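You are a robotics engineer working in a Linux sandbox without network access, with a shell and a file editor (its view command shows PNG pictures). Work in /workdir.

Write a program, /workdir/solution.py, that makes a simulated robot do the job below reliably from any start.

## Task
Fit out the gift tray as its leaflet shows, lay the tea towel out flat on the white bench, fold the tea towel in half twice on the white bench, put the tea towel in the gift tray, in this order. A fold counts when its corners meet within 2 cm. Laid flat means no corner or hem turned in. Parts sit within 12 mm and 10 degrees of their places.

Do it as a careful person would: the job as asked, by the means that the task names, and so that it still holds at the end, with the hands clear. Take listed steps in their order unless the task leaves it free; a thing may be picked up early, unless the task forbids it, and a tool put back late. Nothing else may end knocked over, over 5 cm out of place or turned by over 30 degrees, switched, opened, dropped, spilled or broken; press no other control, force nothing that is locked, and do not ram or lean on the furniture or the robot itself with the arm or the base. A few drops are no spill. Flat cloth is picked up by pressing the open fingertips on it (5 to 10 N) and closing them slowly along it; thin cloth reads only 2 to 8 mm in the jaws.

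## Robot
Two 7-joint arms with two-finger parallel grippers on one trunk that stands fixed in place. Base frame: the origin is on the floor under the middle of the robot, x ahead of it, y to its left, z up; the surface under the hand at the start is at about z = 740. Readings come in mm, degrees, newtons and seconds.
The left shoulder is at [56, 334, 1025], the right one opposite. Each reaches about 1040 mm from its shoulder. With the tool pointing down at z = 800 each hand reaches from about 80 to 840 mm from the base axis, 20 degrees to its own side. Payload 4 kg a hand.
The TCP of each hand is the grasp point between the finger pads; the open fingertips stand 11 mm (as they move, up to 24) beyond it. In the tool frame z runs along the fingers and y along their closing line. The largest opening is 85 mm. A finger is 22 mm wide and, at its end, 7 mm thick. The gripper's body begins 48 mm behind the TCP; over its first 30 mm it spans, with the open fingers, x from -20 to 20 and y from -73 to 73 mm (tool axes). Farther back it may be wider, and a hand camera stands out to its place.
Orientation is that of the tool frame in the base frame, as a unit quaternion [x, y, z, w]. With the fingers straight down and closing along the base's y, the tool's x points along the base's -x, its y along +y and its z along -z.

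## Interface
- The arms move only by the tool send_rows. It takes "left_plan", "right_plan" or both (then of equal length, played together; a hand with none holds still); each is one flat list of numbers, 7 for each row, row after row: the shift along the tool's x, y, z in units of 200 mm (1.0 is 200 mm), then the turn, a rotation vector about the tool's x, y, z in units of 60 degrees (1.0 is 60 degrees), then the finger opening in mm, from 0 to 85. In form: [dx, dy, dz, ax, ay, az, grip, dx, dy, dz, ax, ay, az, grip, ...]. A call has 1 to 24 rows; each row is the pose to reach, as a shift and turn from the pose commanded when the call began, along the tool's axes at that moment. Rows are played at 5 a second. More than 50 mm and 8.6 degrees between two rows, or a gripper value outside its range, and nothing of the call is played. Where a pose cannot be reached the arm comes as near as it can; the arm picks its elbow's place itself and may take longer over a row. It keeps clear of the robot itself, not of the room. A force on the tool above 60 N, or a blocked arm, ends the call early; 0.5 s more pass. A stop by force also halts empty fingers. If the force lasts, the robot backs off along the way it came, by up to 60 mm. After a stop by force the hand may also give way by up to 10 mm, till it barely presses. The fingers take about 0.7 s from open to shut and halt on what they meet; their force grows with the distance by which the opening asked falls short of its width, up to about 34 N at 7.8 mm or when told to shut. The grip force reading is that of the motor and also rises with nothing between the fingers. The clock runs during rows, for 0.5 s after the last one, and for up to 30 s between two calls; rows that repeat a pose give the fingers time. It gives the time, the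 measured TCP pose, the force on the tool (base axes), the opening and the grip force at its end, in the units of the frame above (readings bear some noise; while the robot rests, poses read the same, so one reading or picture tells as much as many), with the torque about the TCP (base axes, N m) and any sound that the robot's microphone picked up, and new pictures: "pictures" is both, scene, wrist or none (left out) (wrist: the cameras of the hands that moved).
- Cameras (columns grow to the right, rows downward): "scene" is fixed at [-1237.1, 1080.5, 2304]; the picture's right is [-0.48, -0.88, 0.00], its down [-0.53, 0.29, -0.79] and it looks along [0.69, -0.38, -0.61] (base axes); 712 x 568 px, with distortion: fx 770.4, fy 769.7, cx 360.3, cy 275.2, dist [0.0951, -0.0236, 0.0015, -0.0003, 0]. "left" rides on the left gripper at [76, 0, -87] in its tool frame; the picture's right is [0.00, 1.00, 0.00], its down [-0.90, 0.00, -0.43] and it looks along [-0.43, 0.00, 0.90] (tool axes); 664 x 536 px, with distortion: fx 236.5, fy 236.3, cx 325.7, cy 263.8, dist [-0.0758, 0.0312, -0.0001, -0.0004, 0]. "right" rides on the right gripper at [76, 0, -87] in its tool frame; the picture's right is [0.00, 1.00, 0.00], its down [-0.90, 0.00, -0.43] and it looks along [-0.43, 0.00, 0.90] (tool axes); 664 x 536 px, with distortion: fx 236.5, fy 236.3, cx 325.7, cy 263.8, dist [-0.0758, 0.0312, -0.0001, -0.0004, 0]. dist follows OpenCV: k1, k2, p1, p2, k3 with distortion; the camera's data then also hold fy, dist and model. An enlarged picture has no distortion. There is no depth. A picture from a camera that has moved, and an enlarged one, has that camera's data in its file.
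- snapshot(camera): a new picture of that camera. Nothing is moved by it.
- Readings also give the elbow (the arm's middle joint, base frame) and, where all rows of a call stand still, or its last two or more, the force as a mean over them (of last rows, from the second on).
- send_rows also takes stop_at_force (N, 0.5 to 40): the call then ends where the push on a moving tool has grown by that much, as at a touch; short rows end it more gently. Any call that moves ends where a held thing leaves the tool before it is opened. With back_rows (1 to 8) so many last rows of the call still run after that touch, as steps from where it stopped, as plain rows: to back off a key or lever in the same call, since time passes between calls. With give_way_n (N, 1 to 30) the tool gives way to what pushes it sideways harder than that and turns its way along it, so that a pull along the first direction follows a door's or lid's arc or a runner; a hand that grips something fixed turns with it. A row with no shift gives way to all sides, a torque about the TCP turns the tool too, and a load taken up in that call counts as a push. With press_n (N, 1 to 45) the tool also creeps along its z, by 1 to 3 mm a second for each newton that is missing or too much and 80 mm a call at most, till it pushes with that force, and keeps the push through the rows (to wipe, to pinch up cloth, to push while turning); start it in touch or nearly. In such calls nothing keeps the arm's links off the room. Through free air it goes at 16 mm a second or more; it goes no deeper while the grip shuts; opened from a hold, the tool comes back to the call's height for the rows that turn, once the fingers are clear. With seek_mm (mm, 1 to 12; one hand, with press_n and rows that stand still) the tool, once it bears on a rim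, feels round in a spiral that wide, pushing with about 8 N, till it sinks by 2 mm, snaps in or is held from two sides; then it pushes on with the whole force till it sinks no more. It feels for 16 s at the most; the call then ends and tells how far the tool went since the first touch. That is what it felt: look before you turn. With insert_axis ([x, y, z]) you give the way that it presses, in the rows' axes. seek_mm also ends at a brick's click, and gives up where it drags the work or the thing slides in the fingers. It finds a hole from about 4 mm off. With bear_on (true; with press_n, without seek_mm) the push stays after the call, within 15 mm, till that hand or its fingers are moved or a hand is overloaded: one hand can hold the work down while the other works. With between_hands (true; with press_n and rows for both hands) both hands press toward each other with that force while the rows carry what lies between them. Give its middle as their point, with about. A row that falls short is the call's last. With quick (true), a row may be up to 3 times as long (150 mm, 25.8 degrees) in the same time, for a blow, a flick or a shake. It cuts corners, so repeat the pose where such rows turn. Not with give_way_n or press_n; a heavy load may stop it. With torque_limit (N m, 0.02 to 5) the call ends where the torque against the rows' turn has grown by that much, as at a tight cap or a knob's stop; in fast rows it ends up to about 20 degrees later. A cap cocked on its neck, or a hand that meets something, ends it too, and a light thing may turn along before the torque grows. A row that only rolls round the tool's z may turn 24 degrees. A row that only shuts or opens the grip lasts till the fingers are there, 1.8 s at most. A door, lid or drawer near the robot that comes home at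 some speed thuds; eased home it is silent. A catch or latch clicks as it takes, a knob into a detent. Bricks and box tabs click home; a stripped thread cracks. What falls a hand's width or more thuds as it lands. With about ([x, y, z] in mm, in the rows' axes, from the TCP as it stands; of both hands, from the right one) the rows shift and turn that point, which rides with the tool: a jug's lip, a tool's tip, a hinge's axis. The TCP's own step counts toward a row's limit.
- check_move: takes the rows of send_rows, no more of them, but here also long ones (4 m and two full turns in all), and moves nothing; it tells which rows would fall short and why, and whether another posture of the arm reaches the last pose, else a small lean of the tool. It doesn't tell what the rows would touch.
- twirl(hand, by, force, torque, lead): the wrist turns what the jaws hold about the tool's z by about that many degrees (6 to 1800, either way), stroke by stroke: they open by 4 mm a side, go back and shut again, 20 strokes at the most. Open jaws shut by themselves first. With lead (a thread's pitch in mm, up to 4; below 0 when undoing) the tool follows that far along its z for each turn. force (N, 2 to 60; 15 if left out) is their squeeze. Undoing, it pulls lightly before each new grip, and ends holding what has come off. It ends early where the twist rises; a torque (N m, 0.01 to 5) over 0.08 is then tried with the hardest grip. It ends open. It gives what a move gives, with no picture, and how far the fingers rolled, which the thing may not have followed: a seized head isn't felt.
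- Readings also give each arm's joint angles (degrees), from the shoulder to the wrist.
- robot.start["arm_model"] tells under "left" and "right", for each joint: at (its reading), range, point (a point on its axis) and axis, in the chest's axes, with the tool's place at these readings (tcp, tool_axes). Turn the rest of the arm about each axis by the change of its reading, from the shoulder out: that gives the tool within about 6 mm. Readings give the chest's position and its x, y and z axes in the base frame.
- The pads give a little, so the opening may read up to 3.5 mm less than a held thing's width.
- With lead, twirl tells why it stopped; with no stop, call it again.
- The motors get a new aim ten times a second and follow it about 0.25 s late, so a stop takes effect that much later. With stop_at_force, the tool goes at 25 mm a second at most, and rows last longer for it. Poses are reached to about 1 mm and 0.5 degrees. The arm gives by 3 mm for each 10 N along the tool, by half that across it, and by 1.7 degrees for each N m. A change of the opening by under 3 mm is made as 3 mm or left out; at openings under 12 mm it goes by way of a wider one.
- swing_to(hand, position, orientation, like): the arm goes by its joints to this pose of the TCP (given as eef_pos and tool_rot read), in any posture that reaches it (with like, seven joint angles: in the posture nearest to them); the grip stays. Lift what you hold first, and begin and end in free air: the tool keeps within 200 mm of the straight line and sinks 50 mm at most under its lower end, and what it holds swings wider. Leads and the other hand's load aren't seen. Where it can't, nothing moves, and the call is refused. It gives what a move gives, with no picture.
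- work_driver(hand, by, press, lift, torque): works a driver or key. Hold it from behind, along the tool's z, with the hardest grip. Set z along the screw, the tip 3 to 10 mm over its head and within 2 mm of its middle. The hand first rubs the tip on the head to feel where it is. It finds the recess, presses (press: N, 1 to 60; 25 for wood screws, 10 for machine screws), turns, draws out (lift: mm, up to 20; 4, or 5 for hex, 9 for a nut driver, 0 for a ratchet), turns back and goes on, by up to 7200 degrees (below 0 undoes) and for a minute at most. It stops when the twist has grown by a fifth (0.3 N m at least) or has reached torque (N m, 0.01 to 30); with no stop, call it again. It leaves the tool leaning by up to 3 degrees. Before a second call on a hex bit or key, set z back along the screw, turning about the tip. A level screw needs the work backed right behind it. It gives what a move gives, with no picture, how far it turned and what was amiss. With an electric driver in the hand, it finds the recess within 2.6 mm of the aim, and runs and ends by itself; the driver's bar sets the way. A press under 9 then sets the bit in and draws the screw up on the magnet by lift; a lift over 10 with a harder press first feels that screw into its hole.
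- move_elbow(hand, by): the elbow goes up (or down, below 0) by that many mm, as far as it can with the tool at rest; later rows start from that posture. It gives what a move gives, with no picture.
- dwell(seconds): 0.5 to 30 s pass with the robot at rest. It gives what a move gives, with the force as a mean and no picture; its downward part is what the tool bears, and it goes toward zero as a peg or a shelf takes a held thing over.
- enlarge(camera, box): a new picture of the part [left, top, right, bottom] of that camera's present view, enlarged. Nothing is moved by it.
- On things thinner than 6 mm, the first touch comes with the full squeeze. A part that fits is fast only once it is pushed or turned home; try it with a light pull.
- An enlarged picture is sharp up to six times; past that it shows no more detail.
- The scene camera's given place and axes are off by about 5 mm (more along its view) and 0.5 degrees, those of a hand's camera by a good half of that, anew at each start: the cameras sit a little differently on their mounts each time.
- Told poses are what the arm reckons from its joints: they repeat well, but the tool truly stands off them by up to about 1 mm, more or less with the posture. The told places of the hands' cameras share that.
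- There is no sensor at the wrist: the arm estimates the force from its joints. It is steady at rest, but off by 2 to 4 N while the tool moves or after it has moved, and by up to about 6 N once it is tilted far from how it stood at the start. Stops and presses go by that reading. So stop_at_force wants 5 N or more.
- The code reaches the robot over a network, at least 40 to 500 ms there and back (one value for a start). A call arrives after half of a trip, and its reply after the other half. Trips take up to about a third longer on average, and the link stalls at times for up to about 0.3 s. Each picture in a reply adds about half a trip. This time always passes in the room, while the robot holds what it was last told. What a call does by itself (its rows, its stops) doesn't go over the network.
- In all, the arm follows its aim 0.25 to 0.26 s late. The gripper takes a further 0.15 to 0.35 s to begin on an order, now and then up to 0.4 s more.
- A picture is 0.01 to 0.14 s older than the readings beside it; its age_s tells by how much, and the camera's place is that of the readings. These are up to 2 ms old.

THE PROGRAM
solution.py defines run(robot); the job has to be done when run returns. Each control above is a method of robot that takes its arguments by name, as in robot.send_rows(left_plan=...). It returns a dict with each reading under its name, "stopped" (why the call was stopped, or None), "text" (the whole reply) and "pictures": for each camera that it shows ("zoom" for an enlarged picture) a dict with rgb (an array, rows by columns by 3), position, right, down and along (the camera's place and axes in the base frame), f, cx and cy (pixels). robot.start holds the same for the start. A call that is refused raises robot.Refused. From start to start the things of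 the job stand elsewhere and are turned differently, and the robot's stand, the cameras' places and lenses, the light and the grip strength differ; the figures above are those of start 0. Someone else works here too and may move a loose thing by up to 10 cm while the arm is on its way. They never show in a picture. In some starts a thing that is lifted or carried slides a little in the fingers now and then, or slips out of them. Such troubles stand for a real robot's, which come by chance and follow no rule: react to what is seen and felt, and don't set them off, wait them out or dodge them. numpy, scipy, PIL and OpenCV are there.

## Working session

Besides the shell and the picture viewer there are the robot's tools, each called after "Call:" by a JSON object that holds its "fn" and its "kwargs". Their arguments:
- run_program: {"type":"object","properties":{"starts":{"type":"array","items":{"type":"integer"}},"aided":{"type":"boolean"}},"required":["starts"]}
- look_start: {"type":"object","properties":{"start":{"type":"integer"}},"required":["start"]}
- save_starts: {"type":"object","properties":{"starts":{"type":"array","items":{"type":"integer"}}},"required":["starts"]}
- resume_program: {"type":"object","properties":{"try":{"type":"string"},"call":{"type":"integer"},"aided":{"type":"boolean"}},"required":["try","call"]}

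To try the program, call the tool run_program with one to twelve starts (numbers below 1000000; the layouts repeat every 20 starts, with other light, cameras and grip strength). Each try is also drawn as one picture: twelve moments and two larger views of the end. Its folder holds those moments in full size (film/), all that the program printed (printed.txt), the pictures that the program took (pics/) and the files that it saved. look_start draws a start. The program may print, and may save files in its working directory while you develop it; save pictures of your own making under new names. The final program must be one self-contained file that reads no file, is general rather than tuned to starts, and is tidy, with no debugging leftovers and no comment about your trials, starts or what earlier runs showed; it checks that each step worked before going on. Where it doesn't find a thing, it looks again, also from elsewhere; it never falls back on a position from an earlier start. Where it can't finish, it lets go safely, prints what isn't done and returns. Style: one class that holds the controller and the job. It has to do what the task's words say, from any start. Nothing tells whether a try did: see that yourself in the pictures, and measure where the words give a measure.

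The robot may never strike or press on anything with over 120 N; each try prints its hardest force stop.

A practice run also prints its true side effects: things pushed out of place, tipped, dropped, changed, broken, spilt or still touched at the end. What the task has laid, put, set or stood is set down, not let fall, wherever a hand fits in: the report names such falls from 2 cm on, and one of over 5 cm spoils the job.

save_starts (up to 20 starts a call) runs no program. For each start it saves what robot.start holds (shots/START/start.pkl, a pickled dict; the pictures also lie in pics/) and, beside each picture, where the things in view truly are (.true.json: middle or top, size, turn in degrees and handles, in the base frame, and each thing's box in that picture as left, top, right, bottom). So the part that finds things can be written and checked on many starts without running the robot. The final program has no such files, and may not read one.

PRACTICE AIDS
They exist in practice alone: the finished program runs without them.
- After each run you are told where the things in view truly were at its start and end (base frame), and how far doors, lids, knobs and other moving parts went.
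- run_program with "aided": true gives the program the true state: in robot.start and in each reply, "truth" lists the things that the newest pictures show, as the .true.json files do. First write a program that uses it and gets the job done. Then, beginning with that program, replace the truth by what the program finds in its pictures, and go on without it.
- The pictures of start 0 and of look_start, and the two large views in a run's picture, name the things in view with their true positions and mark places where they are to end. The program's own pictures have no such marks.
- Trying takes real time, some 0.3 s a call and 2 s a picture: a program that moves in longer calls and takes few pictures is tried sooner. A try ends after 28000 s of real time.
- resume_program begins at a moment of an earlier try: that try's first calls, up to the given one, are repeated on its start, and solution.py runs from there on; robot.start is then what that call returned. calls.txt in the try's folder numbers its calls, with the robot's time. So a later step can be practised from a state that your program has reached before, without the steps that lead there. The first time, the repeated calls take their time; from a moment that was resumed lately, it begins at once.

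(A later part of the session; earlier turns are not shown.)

Call:
{"fn": "run_program", "kwargs": {"starts": [0,2,3,6,8,9,13,14,17,18,19,7], "aided": true}}

```text
start 0: the program ran to its end; ended at 702 s after 273 calls; force stops 0; side effects: gt towel is still touched; picture: runs/051_start0/film.png
truly, at the start (base frame, mm): purple card divider middle [435.0, 565.0, 767.0], turned -90.0 degrees; pink notelet box middle [294.0, 671.0, 767.0], turned 38.0 degrees; blue seal box middle [546.0, 678.0, 767.0], turned -105.0 degrees; yellow peg box middle [435.0, 655.0, 767.0], turned 71.0 degrees; tea towel middle [421.0, 298.0, 757.0], its own corners [[379.0, 374.0, 741.0], [311.0, 245.0, 741.0], [547.0, 250.0, 741.0], [455.0, 422.0, 741.0]], 27% lying open; white bench top [630.0, 230.0, 740.0], turned -90.0 degrees; gift tray top [430.0, -112.0, 744.0], turned -90.0 degrees; gift tray middle [430.0, -80.0, 755.0], turned -90.0 degrees; gift set leaflet middle [752.0, 215.0, 873.0], turned -77.0 degrees; gift parts board middle [435.0, 610.0, 748.0], turned -90.0 degrees
truly, at the end (base frame, mm): purple card divider middle [435.0, 565.0, 767.0], turned -90.0 degrees; pink notelet box middle [294.0, 671.0, 767.0], turned 38.0 degrees; blue seal box middle [546.0, 678.0, 767.0], turned -105.0 degrees; yellow peg box middle [435.0, 655.0, 767.0], turned 71.0 degrees; tea towel middle [392.0, 313.0, 987.0], its own corners [[423.0, 135.0, 1094.0], [413.0, 482.0, 1080.0], [397.0, 522.0, 840.0], [388.0, 102.0, 840.0]], 14% lying open; white bench top [630.0, 230.0, 740.0], turned -90.0 degrees; gift tray top [430.0, -112.0, 744.0], turned -90.0 degrees; gift parts board middle [435.0, 610.0, 748.0], turned -90.0 degrees; gift tray middle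 [430.0, -80.0, 755.0], turned -90.0 degrees

start 2: the program ran to its end; ended at 690 s after 302 calls; force stops 0; side effects: gt towel is still touched; picture: runs/051_start2/film.png
truly, at the start (base frame, mm): purple card divider middle [387.0, 601.0, 767.0], turned -92.0 degrees; pink notelet box middle [252.0, 705.0, 767.0], turned -6.0 degrees; blue seal box middle [545.0, 705.0, 767.0], turned 108.0 degrees; yellow peg box middle [338.0, 694.0, 767.0], turned -23.0 degrees; tea towel middle [399.0, 358.0, 757.0], its own corners [[361.0, 432.0, 741.0], [284.0, 304.0, 741.0], [514.0, 323.0, 741.0], [405.0, 467.0, 741.0]], 27% lying open; white bench top [580.0, 280.0, 740.0], turned -90.0 degrees; gift tray top [380.0, -62.0, 744.0], turned -90.0 degrees; gift tray middle [380.0, -30.0, 755.0], turned -90.0 degrees; gift parts board middle [389.0, 646.0, 748.0], turned -92.0 degrees
truly, at the end (base frame, mm): purple card divider middle [384.0, 602.0, 767.0], turned -92.0 degrees; pink notelet box middle [236.0, 713.0, 767.0], turned -16.0 degrees; blue seal box middle [543.0, 705.0, 767.0], turned 108.0 degrees; yellow peg box middle [335.0, 695.0, 767.0], turned -23.0 degrees; tea towel middle [534.0, 278.0, 1275.0], its own corners [[560.0, 296.0, 1126.0], [550.0, 316.0, 1526.0], [588.0, 238.0, 1293.0], [516.0, 316.0, 1018.0]], 12% lying open; white bench top [580.0, 280.0, 740.0], turned -90.0 degrees; gift tray top [380.0, -62.0, 744.0], turned -90.0 degrees; dispenser leaflet middle [884.0, 280.0, 1533.0], turned -90.0 degrees; gift set leaflet middle [657.0, 279.0, 873.0], turned -89.0 degrees; gift tray middle [380.0, -30.0, 755.0], turned -90.0 degrees

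start 3: the program ran to its end; ended at 642 s after 267 calls; force stops 0; side effects: gt towel is still touched; picture: runs/051_start3/film.png
truly, at the start (base frame, mm): purple card divider middle [390.0, 653.0, 767.0], turned -90.0 degrees; pink notelet box middle [252.0, 717.0, 767.0], turned -72.0 degrees; blue seal box middle [549.0, 777.0, 766.0], turned 9.0 degrees; yellow peg box middle [455.0, 711.0, 767.0], turned -50.0 degrees; tea towel middle [476.0, 426.0, 760.0], its own corners [[461.0, 511.0, 741.0], [356.0, 417.0, 741.0], [591.0, 390.0, 754.0], [513.0, 546.0, 756.0]], 27% lying open; white bench top [580.0, 330.0, 740.0], turned -90.0 degrees; gift tray top [380.0, -12.0, 744.0], turned -90.0 degrees; gift tray middle [380.0, 20.0, 755.0], turned -90.0 degrees; gift set leaflet middle [683.0, 383.0, 873.0], turned -98.0 degrees; gift parts board middle [390.0, 698.0, 748.0], turned -90.0 degrees
truly, at the end (base frame, mm): purple card divider middle [390.0, 654.0, 767.0], turned -90.0 degrees; pink notelet box middle [245.0, 724.0, 767.0], turned -74.0 degrees; blue seal box middle [549.0, 777.0, 766.0], turned 9.0 degrees; yellow peg box middle [454.0, 711.0, 767.0], turned -50.0 degrees; tea towel middle [275.0, 378.0, 746.0], its own corners [[394.0, 189.0, 741.0], [384.0, 549.0, 740.0], [245.0, 580.0, 768.0], [249.0, 199.0, 749.0]], 61% lying open; white bench top [580.0, 330.0, 740.0], turned -90.0 degrees; gift tray top [380.0, -12.0, 744.0], turned -90.0 degrees; gift parts board middle [389.0, 699.0, 748.0], turned -90.0 degrees; gift tray middle [380.0, 20.0, 755.0], turned -90.0 degrees; gift set leaflet middle [683.0, 383.0, 873.0], turned -98.0 degrees

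start 6: the program ran to its end; ended at 429 s after 178 calls; force stops 0; side effects: none; picture: runs/051_start6/film.png
truly, at the start (base frame, mm): purple card divider middle [385.0, 515.0, 767.0], turned -90.0 degrees; pink notelet box middle [256.0, 636.0, 766.0], turned 66.0 degrees; blue seal box middle [500.0, 592.0, 767.0], turned -90.0 degrees; yellow peg box middle [397.0, 592.0, 767.0], turned -90.0 degrees; tea towel middle [479.0, 261.0, 760.0], its own corners [[459.0, 340.0, 741.0], [364.0, 233.0, 741.0], [579.0, 192.0, 757.0], [516.0, 361.0, 741.0]], 24% lying open; white bench top [580.0, 180.0, 740.0], turned -90.0 degrees; gift tray top [380.0, -162.0, 744.0], turned -90.0 degrees; gift tray middle [380.0, -130.0, 755.0], turned -90.0 degrees; gift set leaflet middle [681.0, 163.0, 873.0], turned -74.0 degrees; gift parts board middle [385.0, 560.0, 748.0], turned -90.0 degrees
truly, at the end (base frame, mm): purple card divider middle [385.0, 515.0, 767.0], turned -90.0 degrees; pink notelet box middle [256.0, 636.0, 766.0], turned 66.0 degrees; blue seal box middle [500.0, 592.0, 767.0], turned -90.0 degrees; yellow peg box middle [397.0, 592.0, 767.0], turned -90.0 degrees; tea towel middle [373.0, -167.0, 754.0], its own corners [[445.0, -248.0, 751.0], [459.0, -193.0, 745.0], [501.0, -220.0, 745.0], [471.0, -229.0, 745.0]], 26% lying open; white bench top [580.0, 180.0, 740.0], turned -90.0 degrees; gift tray top [380.0, -162.0, 744.0], turned -90.0 degrees; gift tray middle [380.0, -130.0, 755.0], turned -90.0 degrees

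start 8: the program ran to its end; ended at 482 s after 192 calls; force stops 0; side effects: none; picture: runs/051_start8/film.png
truly, at the start (base frame, mm): purple card divider middle [433.0, 514.0, 767.0], turned -84.0 degrees; pink notelet box middle [326.0, 581.0, 767.0], turned -84.0 degrees; blue seal box middle [523.0, 626.0, 767.0], turned 170.0 degrees; yellow peg box middle [437.0, 592.0, 767.0], turned -84.0 degrees; tea towel middle [479.0, 272.0, 762.0], its own corners [[464.0, 355.0, 741.0], [371.0, 254.0, 741.0], [587.0, 214.0, 750.0], [538.0, 391.0, 741.0]], 29% lying open; white bench top [630.0, 180.0, 740.0], turned -90.0 degrees; gift tray top [430.0, -162.0, 744.0], turned -90.0 degrees; gift set leaflet middle [681.0, 237.0, 873.0], turned -87.0 degrees; gift tray middle [430.0, -130.0, 755.0], turned -90.0 degrees; gift parts board middle [428.0, 559.0, 748.0], turned -84.0 degrees
truly, at the end (base frame, mm): pink notelet box middle [328.0, 589.0, 767.0], turned -83.0 degrees; blue seal box middle [523.0, 626.0, 767.0], turned 170.0 degrees; yellow peg box middle [437.0, 592.0, 767.0], turned -84.0 degrees; tea towel middle [433.0, -161.0, 753.0], its own corners [[553.0, -247.0, 745.0], [542.0, -234.0, 745.0], [508.0, -224.0, 745.0], [535.0, -211.0, 745.0]], 27% lying open; gift tray top [430.0, -162.0, 744.0], turned -90.0 degrees; gift tray middle [430.0, -130.0, 755.0], turned -90.0 degrees

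start 9: the program ran to its end; ended at 707 s after 261 calls; force stops 0; side effects: gt towel is still touched; picture: runs/051_start9/film.png
truly, at the start (base frame, mm): purple card divider middle [387.0, 651.0, 767.0], turned -92.0 degrees; pink notelet box middle [267.0, 740.0, 767.0], turned 8.0 degrees; blue seal box middle [505.0, 750.0, 767.0], turned -120.0 degrees; yellow peg box middle [366.0, 705.0, 767.0], turned -166.0 degrees; tea towel middle [412.0, 384.0, 754.0], its own corners [[371.0, 464.0, 741.0], [300.0, 344.0, 741.0], [546.0, 329.0, 741.0], [460.0, 511.0, 745.0]], 31% lying open; white bench top [580.0, 330.0, 740.0], turned -90.0 degrees; gift tray top [380.0, -12.0, 744.0], turned -90.0 degrees; gift tray middle [380.0, 20.0, 755.0], turned -90.0 degrees; gift set leaflet middle [658.0, 377.0, 873.0], turned -98.0 degrees; gift parts board middle [388.0, 696.0, 748.0], turned -92.0 degrees
truly, at the end (base frame, mm): purple card divider middle [381.0, 653.0, 767.0], turned -92.0 degrees; pink notelet box middle [258.0, 744.0, 767.0], turned 7.0 degrees; blue seal box middle [499.0, 751.0, 767.0], turned -120.0 degrees; yellow peg box middle [360.0, 708.0, 767.0], turned -166.0 degrees; tea towel middle [461.0, 450.0, 1230.0], its own corners [[483.0, 415.0, 1275.0], [504.0, 449.0, 1217.0], [499.0, 404.0, 1262.0], [519.0, 436.0, 1144.0]], 12% lying open; white bench top [580.0, 330.0, 740.0], turned -90.0 degrees; gift tray top [380.0, -12.0, 744.0], turned -90.0 degrees; gift tray middle [380.0, 20.0, 755.0], turned -90.0 degrees; gift set leaflet middle [658.0, 377.0, 873.0], turned -98.0 degrees; dispenser leaflet middle [884.0, 330.0, 1533.0], turned -90.0 degrees

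start 13: the program ran to its end; ended at 634 s after 281 calls; force stops 0; side effects: gt towel is still touched; picture: runs/051_start13/film.png
truly, at the start (base frame, mm): purple card divider middle [431.0, 511.0, 767.0], turned -95.0 degrees; pink notelet box middle [330.0, 603.0, 767.0], turned 56.0 degrees; blue seal box middle [547.0, 563.0, 767.0], turned -74.0 degrees; yellow peg box middle [449.0, 586.0, 767.0], turned -95.0 degrees; tea towel middle [495.0, 286.0, 757.0], its own corners [[460.0, 358.0, 741.0], [380.0, 245.0, 741.0], [616.0, 236.0, 741.0], [542.0, 409.0, 742.0]], 30% lying open; white bench top [630.0, 180.0, 740.0], turned -90.0 degrees; gift tray top [430.0, -162.0, 744.0], turned -90.0 degrees; gift tray middle [430.0, -130.0, 755.0], turned -90.0 degrees; gift set leaflet middle [750.0, 177.0, 873.0], turned -82.0 degrees; gift parts board middle [435.0, 555.0, 748.0], turned -95.0 degrees
truly, at the end (base frame, mm): purple card divider middle [431.0, 510.0, 767.0], turned -95.0 degrees; pink notelet box middle [330.0, 603.0, 767.0], turned 56.0 degrees; blue seal box middle [547.0, 563.0, 767.0], turned -74.0 degrees; yellow peg box middle [449.0, 586.0, 767.0], turned -95.0 degrees; tea towel middle [380.0, 241.0, 997.0], its own corners [[426.0, 79.0, 1116.0], [403.0, 448.0, 1091.0], [341.0, 454.0, 858.0], [395.0, 35.0, 865.0]], 20% lying open; white bench top [630.0, 180.0, 740.0], turned -90.0 degrees; gift tray top [430.0, -162.0, 744.0], turned -90.0 degrees; gift parts board middle [435.0, 555.0, 748.0], turned -95.0 degrees; gift tray middle [430.0, -130.0, 755.0], turned -90.0 degrees

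start 14: the program ran to its end; ended at 647 s after 257 calls; force stops 0; side effects: none; picture: runs/051_start14/film.png
truly, at the start (base frame, mm): purple card divider middle [395.0, 527.0, 767.0], turned -89.0 degrees; pink notelet box middle [271.0, 624.0, 767.0], turned -123.0 degrees; blue seal box middle [509.0, 607.0, 767.0], turned -89.0 degrees; yellow peg box middle [419.0, 606.0, 767.0], turned -112.0 degrees; tea towel middle [472.0, 266.0, 755.0], its own corners [[438.0, 342.0, 741.0], [365.0, 222.0, 741.0], [595.0, 228.0, 752.0], [508.0, 380.0, 741.0]], 30% lying open; white bench top [580.0, 180.0, 740.0], turned -90.0 degrees; gift tray top [380.0, -162.0, 744.0], turned -90.0 degrees; gift tray middle [380.0, -130.0, 755.0], turned -90.0 degrees; gift set leaflet middle [685.0, 143.0, 873.0], turned -95.0 degrees; gift parts board middle [394.0, 572.0, 748.0], turned -89.0 degrees
truly, at the end (base frame, mm): purple card divider middle [421.0, 482.0, 742.0], turned -104.0 degrees; pink notelet box middle [272.0, 624.0, 767.0], turned -123.0 degrees; blue seal box middle [509.0, 607.0, 767.0], turned -89.0 degrees; yellow peg box middle [419.0, 606.0, 767.0], turned -111.0 degrees; tea towel middle [382.0, -182.0, 751.0], its own corners [[477.0, -218.0, 745.0], [500.0, -221.0, 745.0], [504.0, -236.0, 745.0], [472.0, -248.0, 757.0]], 26% lying open; white bench top [580.0, 180.0, 740.0], turned -90.0 degrees; gift tray top [380.0, -162.0, 744.0], turned -90.0 degrees; gift tray middle [380.0, -130.0, 755.0], turned -90.0 degrees; gift set leaflet middle [685.0, 143.0, 873.0], turned -95.0 degrees

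start 17: the program ran to its end; ended at 656 s after 269 calls; force stops 0; side effects: gt towel is still touched; picture: runs/051_start17/film.png
truly, at the start (base frame, mm): purple card divider middle [453.0, 518.0, 767.0], turned -89.0 degrees; pink notelet box middle [305.0, 628.0, 767.0], turned 0.0 degrees; blue seal box middle [602.0, 574.0, 767.0], turned -113.0 degrees; yellow peg box middle [472.0, 568.0, 767.0], turned 9.0 degrees; tea towel middle [457.0, 187.0, 758.0], its own corners [[418.0, 261.0, 741.0], [351.0, 130.0, 741.0], [570.0, 156.0, 742.0], [472.0, 316.0, 745.0]], 27% lying open; white bench top [630.0, 180.0, 740.0], turned -90.0 degrees; gift tray top [430.0, -162.0, 744.0], turned -90.0 degrees; gift tray middle [430.0, -130.0, 755.0], turned -90.0 degrees; gift set leaflet middle [746.0, 218.0, 873.0], turned -104.0 degrees; gift parts board middle [452.0, 563.0, 748.0], turned -89.0 degrees
truly, at the end (base frame, mm): purple card divider middle [453.0, 518.0, 767.0], turned -89.0 degrees; pink notelet box middle [305.0, 628.0, 767.0], turned 0.0 degrees; blue seal box middle [602.0, 574.0, 767.0], turned -113.0 degrees; yellow peg box middle [472.0, 568.0, 767.0], turned 9.0 degrees; tea towel middle [567.0, 319.0, 1356.0], its own corners [[529.0, 294.0, 1257.0], [528.0, 330.0, 1387.0], [554.0, 334.0, 1296.0], [602.0, 378.0, 1140.0]], 9% lying open; white bench top [630.0, 180.0, 740.0], turned -90.0 degrees; gift tray top [430.0, -162.0, 744.0], turned -90.0 degrees; gift set leaflet middle [746.0, 218.0, 873.0], turned -104.0 degrees; dispenser leaflet middle [934.0, 180.0, 1533.0], turned -90.0 degrees; gift tray middle [430.0, -130.0, 755.0], turned -90.0 degrees

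start 18: the program ran to its end; ended at 761 s after 319 calls; force stops 0; side effects: gt towel is still touched; picture: runs/051_start18/film.png
truly, at the start (base frame, mm): purple card divider middle [420.0, 527.0, 767.0], turned -82.0 degrees; pink notelet box middle [310.0, 588.0, 767.0], turned -82.0 degrees; blue seal box middle [545.0, 638.0, 767.0], turned -62.0 degrees; yellow peg box middle [427.0, 628.0, 767.0], turned -170.0 degrees; tea towel middle [391.0, 265.0, 758.0], its own corners [[370.0, 344.0, 741.0], [276.0, 230.0, 741.0], [494.0, 195.0, 741.0], [436.0, 368.0, 741.0]], 27% lying open; white bench top [580.0, 180.0, 740.0], turned -90.0 degrees; gift tray top [380.0, -162.0, 744.0], turned -90.0 degrees; gift set leaflet middle [662.0, 79.0, 873.0], turned -91.0 degrees; gift tray middle [380.0, -130.0, 755.0], turned -90.0 degrees; gift parts board middle [414.0, 571.0, 748.0], turned -82.0 degrees
truly, at the end (base frame, mm): purple card divider middle [420.0, 527.0, 767.0], turned -82.0 degrees; pink notelet box middle [311.0, 592.0, 767.0], turned -85.0 degrees; blue seal box middle [545.0, 638.0, 767.0], turned -62.0 degrees; yellow peg box middle [427.0, 628.0, 767.0], turned -170.0 degrees; tea towel middle [363.0, 258.0, 746.0], its own corners [[211.0, 477.0, 741.0], [235.0, 58.0, 767.0], [519.0, 74.0, 756.0], [502.0, 444.0, 741.0]], 92% lying open; white bench top [580.0, 180.0, 740.0], turned -90.0 degrees; gift tray top [380.0, -162.0, 744.0], turned -90.0 degrees; gift set leaflet middle [662.0, 79.0, 873.0], turned -91.0 degrees; gift parts board middle [414.0, 571.0, 748.0], turned -82.0 degrees; gift tray middle [380.0, -130.0, 755.0], turned -90.0 degrees

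start 19: the program ran to its end; ended at 648 s after 294 calls; force stops 0; side effects: gt towel is still touched; picture: runs/051_start19/film.png
truly, at the start (base frame, mm): purple card divider middle [397.0, 614.0, 767.0], turned -94.0 degrees; pink notelet box middle [293.0, 722.0, 767.0], turned -170.0 degrees; blue seal box middle [536.0, 697.0, 767.0], turned 68.0 degrees; yellow peg box middle [415.0, 690.0, 767.0], turned -94.0 degrees; tea towel middle [412.0, 359.0, 759.0], its own corners [[363.0, 431.0, 741.0], [307.0, 296.0, 741.0], [541.0, 321.0, 741.0], [429.0, 489.0, 744.0]], 27% lying open; white bench top [580.0, 280.0, 740.0], turned -90.0 degrees; gift tray top [380.0, -62.0, 744.0], turned -90.0 degrees; gift tray middle [380.0, -30.0, 755.0], turned -90.0 degrees; gift set leaflet middle [677.0, 318.0, 873.0], turned -89.0 degrees; gift parts board middle [401.0, 659.0, 748.0], turned -94.0 degrees
truly, at the end (base frame, mm): purple card divider middle [397.0, 614.0, 767.0], turned -94.0 degrees; pink notelet box middle [293.0, 722.0, 767.0], turned -170.0 degrees; blue seal box middle [536.0, 697.0, 767.0], turned 68.0 degrees; yellow peg box middle [415.0, 690.0, 767.0], turned -94.0 degrees; tea towel middle [482.0, 285.0, 1255.0], its own corners [[463.0, 432.0, 1301.0], [523.0, 380.0, 1215.0], [469.0, 116.0, 1299.0], [469.0, 159.0, 1225.0]], 18% lying open; white bench top [580.0, 280.0, 740.0], turned -90.0 degrees; gift tray top [380.0, -62.0, 744.0], turned -90.0 degrees

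start 7: the program ran to its end; ended at 716 s after 272 calls; force stops 0; side effects: gt towel is still touched; picture: runs/051_start7/film.png
truly, at the start (base frame, mm): purple card divider middle [385.0, 515.0, 767.0], turned -90.0 degrees; pink notelet box middle [257.0, 634.0, 767.0], turned 38.0 degrees; blue seal box middle [543.0, 641.0, 766.0], turned 116.0 degrees; yellow peg box middle [397.0, 592.0, 767.0], turned -90.0 degrees; tea towel middle [511.0, 217.0, 761.0], its own corners [[491.0, 306.0, 741.0], [403.0, 190.0, 741.0], [574.0, 176.0, 791.0], [546.0, 328.0, 743.0]], 22% lying open; gift tray top [380.0, -162.0, 744.0], turned -90.0 degrees; gift tray middle [380.0, -130.0, 755.0], turned -90.0 degrees; gift set leaflet middle [665.0, 109.0, 873.0], turned -90.0 degrees; gift parts board middle [385.0, 560.0, 748.0], turned -90.0 degrees
truly, at the end (base frame, mm): purple card divider middle [385.0, 514.0, 767.0], turned -90.0 degrees; pink notelet box middle [257.0, 634.0, 767.0], turned 38.0 degrees; blue seal box middle [543.0, 641.0, 766.0], turned 116.0 degrees; yellow peg box middle [397.0, 592.0, 767.0], turned -90.0 degrees; tea towel middle [551.0, 285.0, 1230.0], its own corners [[569.0, 302.0, 1454.0], [621.0, 352.0, 1105.0], [468.0, 254.0, 1015.0], [535.0, 259.0, 1198.0]], 10% lying open; white bench top [580.0, 180.0, 740.0], turned -90.0 degrees; gift tray top [380.0, -162.0, 744.0], turned -90.0 degrees; gift set leaflet middle [665.0, 109.0, 873.0], turned -90.0 degrees; dispenser leaflet middle [884.0, 180.0, 1533.0], turned -90.0 degrees; gift parts board middle [385.0, 560.0, 748.0], turned -90.0 degrees
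```

```bash
cd /workdir; for k in 0 2 3 6 8 9; do echo "=== $k"; sed -n '/^END/,$p' runs/051_start$k/log.txt | grep -v '^      \[' | cut -c1-210; done
```

```text
=== 0
END bench 230 56 486.00000000000006 0
#27 t69 lookl [247,217] a0 [] | 0.27 [[148,317,1],[80,188,1],[316,193,1],[224,365,1]] [145,195,89,236,208,228]
#30   pinch l [214,328] y115 l0 z-0 w2.7
#46 t115  low l z1435 err [28,28,38] [14,-46,-445]
#49   grab L399 w1.3
#64 t155  low r z1439 err [-1,0,2] [28,72,-417]
#67   grab L412 w1.7
#102 t218  low l z1507 err None [-43,-78,-492]
#105   grab L483 w1.7
      stretch 472 -> 497
#117 t254 lookr [240,491] a-2 ['421/7'] | 0.54 [[284,386,3],[40,47,1],[249,217,2],[60,549,69]] [417,387,284,269,172,506]
#120   pinch r [39,87] y333 l0 z-0 w3.1
#125   pinch l [246,366] y142 l0 z-0 w2.3
      LAY -1
      stretch 344 -> 353
#137 t308 lookl [203,423] a0 ['423/5', '381/47'] | 0.59 [[60,432,2],[71,54,2],[214,23,2],[205,450,1]] [378,427,146,146,437,418]
#140   pinch l [186,408] y181 l0 z-1 w8.0 r [194,64] y184 l0 z-0 w2.3
      LAY 1
   #141 stopped: in row 3 (left hand): the held thing left the tool
#141 !! the tea towel was lost on the way
#150 t349 lookl [172,152] a-32 [] | 0.15 [[127,162,1],[240,194,1],[200,236,26],[206,237,1]] [117,25,108,63,106,54]
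#153   pinch l [249,209] y174 l0 z1 w2.3
#163 t393  low l z1450 err [-24,-59,-10] [55,87,-399]
#166   grab L403 w1.7
#175 t427  low r z1524 err [-6,12,-2] [-26,-76,-464]
#178   grab L456 w1.7
#187 t463  low l z1525 err [0,9,2] [-12,-9,-492]
#190   grab L475 w1.7
      stretch 463 -> 496
#203 t499 lookr [236,482] a-3 ['389/39'] | 0.54 [[265,227,1],[73,527,53],[285,364,3],[66,52,3]] [359,381,265,272,138,477]
#206   pinch r [62,97] y153 l0 z0 w8.8
#211   pinch l [248,349] y139 l0 z-0 w2.3
      LAY -1
      stretch 307 -> 332
#224 t548 lookl [225,434] a3 ['428/4', '381/47'] | 0.67 [[237,24,1],[207,450,12],[59,440,3],[61,63,1]] [427,377,180,148,452,413]
#227   pinch l [197,412] y185 l0 z-0 w4.8 r [217,65] y181 l0 z-0 w6.3
      LAY 1
      stretch 339 -> 340
#239 t591 lookl [307,428] a1 ['427/3', '415/13'] | 0.99 [[347,38,1],[325,460,6],[25,466,1],[37,34,6]] [422,432,310,300,535,514]
#242   pinch l [319,419] y181 l0 z-0 w6.3 r [323,79] y188 l0 z-0 w5.7
      LAY 1
      stretch 335 -> 336
#254 t636 lookl [308,437] a1 ['430/2', '420/8'] | 0.99 [[345,44,1],[323,468,3],[27,474,1],[31,41,6]] [424,433,314,296,534,517]
#257   pinch l [320,423] y180 l0 z-0 w2.3 r [324,84] y188 l1 z-0 w5.7
      LAY 1
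      stretch 333 -> 334
#269 t681 lookl [305,430] a0 ['429/3', '418/10'] | 0.97 [[346,40,1],[325,463,4],[31,474,1],[33,42,6]] [423,432,313,294,536,512]
#272   pinch l [323,419] y181 l0 z-1 w6.3 r [322,80] y188 l0 z-0 w2.3
      LAY 1
TIME UP
=== 2
END bench 182 106 466.0 1
#27 t60 lookl [241,213] a2 [] | 0.27 [[178,325,1],[101,197,1],[331,216,1],[222,360,1]] [149,180,56,230,187,203]
#30   pinch l [141,208] y254 l9 z3 w6.4
#66 t122  low l z1347 err None [-22,-52,-350]
#69   grab L341 w2.0
#78 t155  low r z1524 err [0,-2,0] [-52,58,-494]
#81   grab L488 w2.0
      stretch 478 -> 495
#91 t183 lookr [233,505] a-1 ['294/134', '112/316'] | 0.54 [[265,215,1],[60,548,76],[283,391,1],[39,42,4]] [398,425,284,282,176,511]
#94   pinch r [233,238] y215 l12 z1 w2.3
      LAY -1
      stretch 337 -> 362
#107 t220 lookl [209,421] a-2 ['425/3', '316/112'] | 0.61 [[56,59,2],[18,448,14],[232,445,1],[192,16,1]] [391,430,142,214,424,465]
   #110 stopped: in row 5 (right hand): the held thing left the tool
#110   pinch l [211,405] y173 l0 z-0 w9.6 r [181,64] y173 l1 z-1 w10.4
      LAY 1
#111 !! the tea towel was lost on the way
#115 t241 lookl [208,411] a-3 ['395/33', '320/108'] | 0.6 [[54,58,2],[17,447,14],[233,431,1],[199,32,4]] [390,400,147,216,413,453]
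#118   pinch l [29,411] y175 l12 z2 w7.5
#145 t295  low l z1494 err None [61,-10,-478]
#148   grab L470 w2.0
#157 t325  low r z1525 err [0,-1,0] [-72,57,-488]
#160   grab L482 w2.9
      stretch 472 -> 497
#171 t355 lookr [248,494] a-5 ['400/28'] | 0.55 [[282,208,1],[76,532,81],[266,357,2],[14,45,1]] [392,401,313,270,149,497]
#174   pinch r [250,228] y213 l12 z1 w2.3
      LAY -1
      stretch 353 -> 370
#186 t390 lookl [220,430] a-4 ['428/1', '327/101'] | 0.67 [[65,50,2],[13,434,20],[239,438,2],[200,7,1]] [387,432,141,226,425,466]
#189   pinch l [217,398] y172 l0 z-0 w3.6 r [188,52] y174 l8 z-0 w4.8
      LAY 1
   #190 stopped: in row 3 (left hand): the held thing left the tool
#190 !! the tea towel was lost on the way
#199 t428 lookl [144,219] a31 [] | 0.19 [[269,195,1],[151,285,4],[174,197,1],[186,226,26]] [148,40,92,91,95,72]
#202   pinch l [240,173] y102 l0 z3 w8.1
#218 t474  low l z1517 err [2,-2,2] [97,7,-481]
#221   grab L481 w1.2
#230 t503  low r z1524 err [0,24,2] [-34,-44,-486]
#233   grab L470 w1.6
      stretch 460 -> 493
#245 t533 lookr [224,517] a0 ['312/116'] | 0.47 [[60,549,51],[229,199,1],[65,22,1],[289,365,8]] [391,409,296,241,529,176]
#248   pinch r [63,63] y215 l0 z-1 w5.6
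#253   pinch l [255,349] y142 l0 z-0 w2.3
      LAY -1
      stretch 339 -> 348
#264 t582 lookl [199,394] a-3 ['325/103', '307/121'] | 0.52 [[157,446,3],[166,43,2],[65,54,5],[63,447,1]] [403,393,94,101,402,416]
#267   pinch l [157,73] y164 l0 z-0 w6.4
#280 t626  low l z1493 err [12,44,-21] [54,-44,-413]
#283   grab L430 w2.9
#295 t662  low r z1503 err [-3,12,-1] [7,-57,-458]
#298   grab L447 w1.6
TIME UP
=== 3
END bench 182 154 474.0 2
#27 t64 lookl [197,241] a32 ['100/328'] | 0.27 [[278,356,1],[173,262,1],[408,235,14],[330,391,16]] [140,174,64,236,178,203]
#30   pinch l [311,362] y292 l1 z0 w2.8
#41 t105  low l z1450 err [-4,-2,0] [44,62,-417]
#44   grab L411 w2.4
#56 t143  low r z1464 err [62,-12,-30] [-72,19,-380]
#59   grab L373 w2.0
#71 t179  low l z1464 err [81,53,8] [30,-39,-456]
#74   grab L447 w1.5
#83 t209  low r z1524 err [-13,26,0] [-49,-52,-501]
#86   grab L491 w1.5
      stretch 481 -> 498
#96 t239 lookr [263,528] a-2 ['343/85', '171/257'] | 0.58 [[237,394,7],[37,37,8],[304,198,3],[79,552,48]] [409,421,227,311,207,518]
#99   pinch r [41,78] y204 l0 z-0 w2.8
#101 !! the tea towel lies out of reach
#110 t274 lookl [169,179] a3 [] | 0.16 [[189,321,3],[217,207,32],[250,185,8],[193,200,1]] [120,59,121,46,149,39]
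#113   pinch l [212,169] y144 l0 z0 w2.8
#132 t324  low l z1303 err [-82,-48,1] [34,52,-257]
#135   grab L256 w1.5
#144 t356  low r z1524 err [7,-12,6] [-54,10,-503]
#147   grab L482 w1.5
      stretch 473 -> 498
#158 t385 lookr [231,529] a-0 ['305/123', '120/308'] | 0.55 [[60,549,83],[274,228,1],[27,44,3],[261,381,1]] [394,410,274,308,512,153]
#161   pinch r [243,249] y216 l24 z4 w6.9
      LAY -1
   #162 stopped: in row 4 (right hand): the held thing left the tool
#162 !! the tea towel was lost on the way
#171 t427 lookl [155,207] a-2 [] | 0.17 [[146,230,40],[233,130,1],[79,291,1],[233,188,1]] [138,185,104,222,98,58]
#174   pinch l [111,263] y199 l6 z1 w3.2
#187 t466  low l z1494 err [11,-18,10] [-46,27,-469]
#190   grab L445 w2.0
#202 t501  low r z1464 err [6,-9,1] [-80,33,-442]
#205   grab L433 w1.5
#217 t535  low l z1465 err [3,-16,14] [-18,-23,-457]
#220   grab L430 w1.5
#232 t566  low r z1497 err [0,-1,1] [-65,27,-474]
#235   grab L464 w1.5
      stretch 454 -> 495
#248 t597 lookr [214,531] a-5 ['239/189', '133/295'] | 0.5 [[40,24,1],[245,373,1],[61,544,77],[223,202,14]] [404,383,255,262,525,172]
#251   pinch r [197,223] y214 l14 z2 w2.4
      LAY -1
      stretch 329 -> 354
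#264 t632 lookl [206,428] a-1 ['420/14', '376/52'] | 0.63 [[208,9,1],[201,413,1],[59,427,27],[64,44,8]] [404,383,148,145,444,393]
TIME UP
=== 6
END bench 181 7 484.0 0
#27 t65 lookl [191,209] a-7 [] | 0.24 [[277,332,1],[182,225,1],[397,184,17],[334,353,1]] [143,181,60,219,191,198]
#30   pinch l [224,229] y244 l0 z2 w7.2
#52 t120  low l z1351 err [19,10,19] [-70,10,-342]
#55   grab L311 w2.0
#73 t160  low r z1475 err [-7,4,0] [-7,64,-456]
#76   grab L450 w2.3
#85 t196  low l z1525 err [10,6,9] [-75,-10,-490]
#88   grab L468 w1.6
      stretch 457 -> 498
#101 t226 lookr [228,481] a-4 ['273/155', '116/312'] | 0.52 [[203,173,1],[61,547,64],[269,376,1],[7,43,5]] [404,423,235,276,213,510]
#104   pinch r [182,204] y200 l0 z-0 w2.3
      LAY -1
      stretch 342 -> 359
#116 t260 lookl [185,430] a-3 ['422/6', '390/38'] | 0.56 [[71,44,6],[54,448,5],[209,428,1],[177,0,1]] [404,430,115,156,408,465]
#119   pinch l [186,392] y172 l0 z-1 w2.3 r [163,57] y175 l1 z-0 w2.3
      LAY 1
      stretch 329 -> 330
#131 t297 lookl [311,448] a-0 ['429/2', '418/10'] | 0.97 [[26,30,8],[27,460,11],[338,458,1],[337,33,1]] [430,425,311,311,529,527]
      SMOOTH 11
#138 t314 lookl [310,450] a0 ['429/0', '426/2'] | 1.0 [[26,31,8],[26,460,11],[338,461,1],[337,27,1]] [429,434,311,312,531,533]
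FLAT foot [-28.  441.2]
#141   pinch l [318,249] y180 l2 z-1 w4.9 r [40,252] y180 l0 z-0 w5.6
#148 t347 lookl [317,221] a-0 ['216/212', '213/215'] | 0.5 [[16,253,1],[20,277,11],[334,273,2],[331,264,1]] [26,9,315,314,318,311]
FOLD1
VARIANT 0
#151   EDGE z-1.6 w3.2
#154   pinch r [172,63] y269 l7 z1 w7.6
#165 t396 lookl [238,188] a2 ['215/213'] | 0.27 [[296,303,1],[307,293,14],[340,214,1],[314,233,2]] [19,32,72,86,99,61]
      (the tea towel's corners don't meet)
FOLD2
STOWED [57, 31, 32, 49, 62, 37] [[65,-119,7],[79,-64,1],[121,-91,1],[91,-100,1]]
=== 8
END bench 233 5 470.0 2
#27 t63 lookl [228,283] a-3 [] | 0.29 [[230,349,1],[137,248,1],[353,208,10],[304,385,1]] [137,183,82,219,187,216]
#30   pinch l [151,270] y177 l0 z0 w9.6
#46 t103  low l z1330 err [-13,47,4] [3,-22,-297]
#49   grab L280 w1.6
#61 t137  low r z1464 err [0,3,3] [18,12,-447]
#64   grab L433 w1.6
#76 t171  low l z1464 err [56,50,48] [-20,-68,-493]
#79   grab L483 w1.6
      stretch 473 -> 498
#91 t202 lookr [235,499] a-3 ['434/3'] | 0.53 [[60,550,58],[241,201,1],[44,22,5],[285,381,2]] [397,432,286,266,530,185]
#94   pinch r [52,60] y322 l0 z0 w5.6
#99   pinch l [250,353] y146 l0 z-0 w2.4
      LAY -1
      stretch 347 -> 348
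#110 t253 lookl [202,427] a0 ['426/2', '327/101'] | 0.62 [[201,470,2],[206,37,1],[56,36,3],[53,429,2]] [433,393,153,150,457,420]
#113   pinch l [188,430] y184 l0 z-1 w2.4 r [192,80] y176 l0 z-0 w4.8
      LAY 1
      stretch 344 -> 345
#125 t293 lookl [309,429] a1 ['427/1', '424/4'] | 0.99 [[337,463,1],[337,31,1],[34,19,1],[25,455,1]] [432,436,312,303,537,526]
FLAT foot [ -5.  361.5]
#128   pinch l [319,252] y181 l8 z0 w2.4 r [49,244] y181 l0 z-0 w2.4
#135 t319 lookl [315,219] a0 ['213/215', '211/217'] | 0.49 [[333,275,1],[329,260,1],[16,255,1],[23,275,1]] [15,21,310,313,317,306]
FOLD1
VARIANT 2
#138   TRIAL o46 f9 l0 n7 z-0.2 w2.0
#143   TRIAL o72 f20 l0 n2 z-6.9 w4.0
   #145 stopped: in row 1 (left hand): the held thing left the tool
#148   TRIAL o46 f9 l-20 n7 z3.1 w4.8
#153   TRIAL o46 f20 l0 n7 z-0.7 w2.0
   #155 stopped: in row 1 (left hand): the held thing left the tool
#158   TRIAL o46 f4 l0 n7 z-0.1 w3.6
#163   TRIAL o72 f9 l0 n9 z-6.5 w2.8
   #165 stopped: in row 1 (left hand): the held thing left the tool
#170   pinch l [175,262] y270 l0 z0 w7.6 r [175,63] y269 l0 z-0 w1.6
#181 t454 lookl [228,165] a-1 ['228/200'] | 0.27 [[319,301,1],[305,295,3],[283,300,6],[314,278,3]] [15,38,23,22,36,19]
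FOLD2
STOWED [17, 29, 40, 35, 50, 24] [[122,-117,1],[111,-104,1],[77,-94,1],[104,-81,1]]
=== 9
END bench 182 156 466.0 2
#27 t66 lookl [248,223] a-2 [] | 0.31 [[188,307,1],[117,187,1],[363,172,1],[277,354,5]] [139,201,100,246,221,231]
#30   pinch l [260,320] y113 l0 z-0 w3.6
#43 t107  low l z1495 err [11,0,11] [31,6,-448]
#46   grab L428 w1.6
#61 t147  low r z1509 err [3,-1,0] [-80,35,-464]
#64   grab L457 w2.0
#82 t195  low l z1484 err [120,65,19] [-13,-65,-489]
#85   grab L481 w2.0
      stretch 470 -> 495
#97 t234 lookr [234,527] a-3 ['419/9'] | 0.54 [[285,377,5],[23,38,5],[266,190,7],[67,544,80]] [428,412,284,286,187,513]
#100   pinch r [46,71] y287 l0 z0 w6.4
#102 !! the tea towel lies out of reach
#111 t277 lookl [204,134] a-9 [] | 0.16 [[273,194,2],[193,198,39],[192,171,3],[91,319,1]] [88,179,220,45,84,162]
#114   pinch l [258,235] y174 l0 z1 w6.0
#127 t323  low l z1426 err [5,-6,3] [74,48,-378]
#130   grab L378 w1.6
#139 t354  low r z1524 err [-6,0,0] [7,59,-481]
#142   grab L475 w1.6
      stretch 464 -> 497
#154 t387 lookr [251,541] a-4 ['425/3'] | 0.55 [[67,547,67],[281,189,3],[23,24,1],[224,368,11]] [421,398,244,306,528,188]
#157   pinch r [249,217] y212 l18 z2 w2.4
      LAY -1
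      stretch 358 -> 367
#168 t427 lookl [205,432] a0 ['429/5', '408/20'] | 0.64 [[51,451,7],[68,41,2],[213,15,3],[192,442,11]] [410,427,141,147,465,419]
#171   pinch l [182,409] y183 l0 z-0 w2.4 r [195,58] y180 l0 z-0 w2.4
      LAY 1
      stretch 344 -> 345
#183 t467 lookl [309,435] a0 ['430/1', '429/3'] | 0.99 [[25,460,1],[27,26,2],[340,29,1],[333,458,10]] [434,429,308,313,533,529]
FLAT foot [ 14.  345.4]
#186   pinch l [318,252] y180 l0 z-0 w2.0 r [66,258] y270 l12 z2 w7.2
#193 t504 lookl [313,214] a-2 ['193/235', '131/297'] | 0.47 [[25,276,5],[20,199,1],[318,258,1],[324,228,1]] [77,30,302,303,293,305]
FOLD1
VARIANT 2
   #194 short left [275. 380. 786.] for [274. 380. 774.] [ -62.   64.  -86.  145.   77.   67. -170.]
#194 !! the hands don't get at the tea towel
#198 t524 lookl [314,214] a-1 ['193/235', '129/299'] | 0.47 [[25,276,5],[20,199,1],[318,258,1],[324,228,1]] [77,30,302,303,293,305]
#201   pinch l [33,239] y166 l23 z4 w6.0
#214 t570  low l z1494 err [-15,-16,9] [-7,25,-474]
#217   grab L451 w1.6
#226 t602  low r z1524 err [3,-1,1] [38,43,-485]
#229   grab L477 w2.0
      stretch 468 -> 493
#240 t634 lookr [215,543] a-4 ['191/237'] | 0.39 [[65,546,78],[98,326,16],[93,30,8],[259,343,9]] [230,354,289,296,521,162]
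#243   pinch r [70,68] y236 l0 z-0 w2.4
#245 !! the tea towel lies out of reach
#254 t675 lookl [185,160] a35 [] | 0.17 [[203,207,1],[242,244,3],[233,202,1],[157,155,9]] [53,89,69,43,30,123]
#257   pinch l [194,207] y117 l0 z0 w8.4
TIME UP
```

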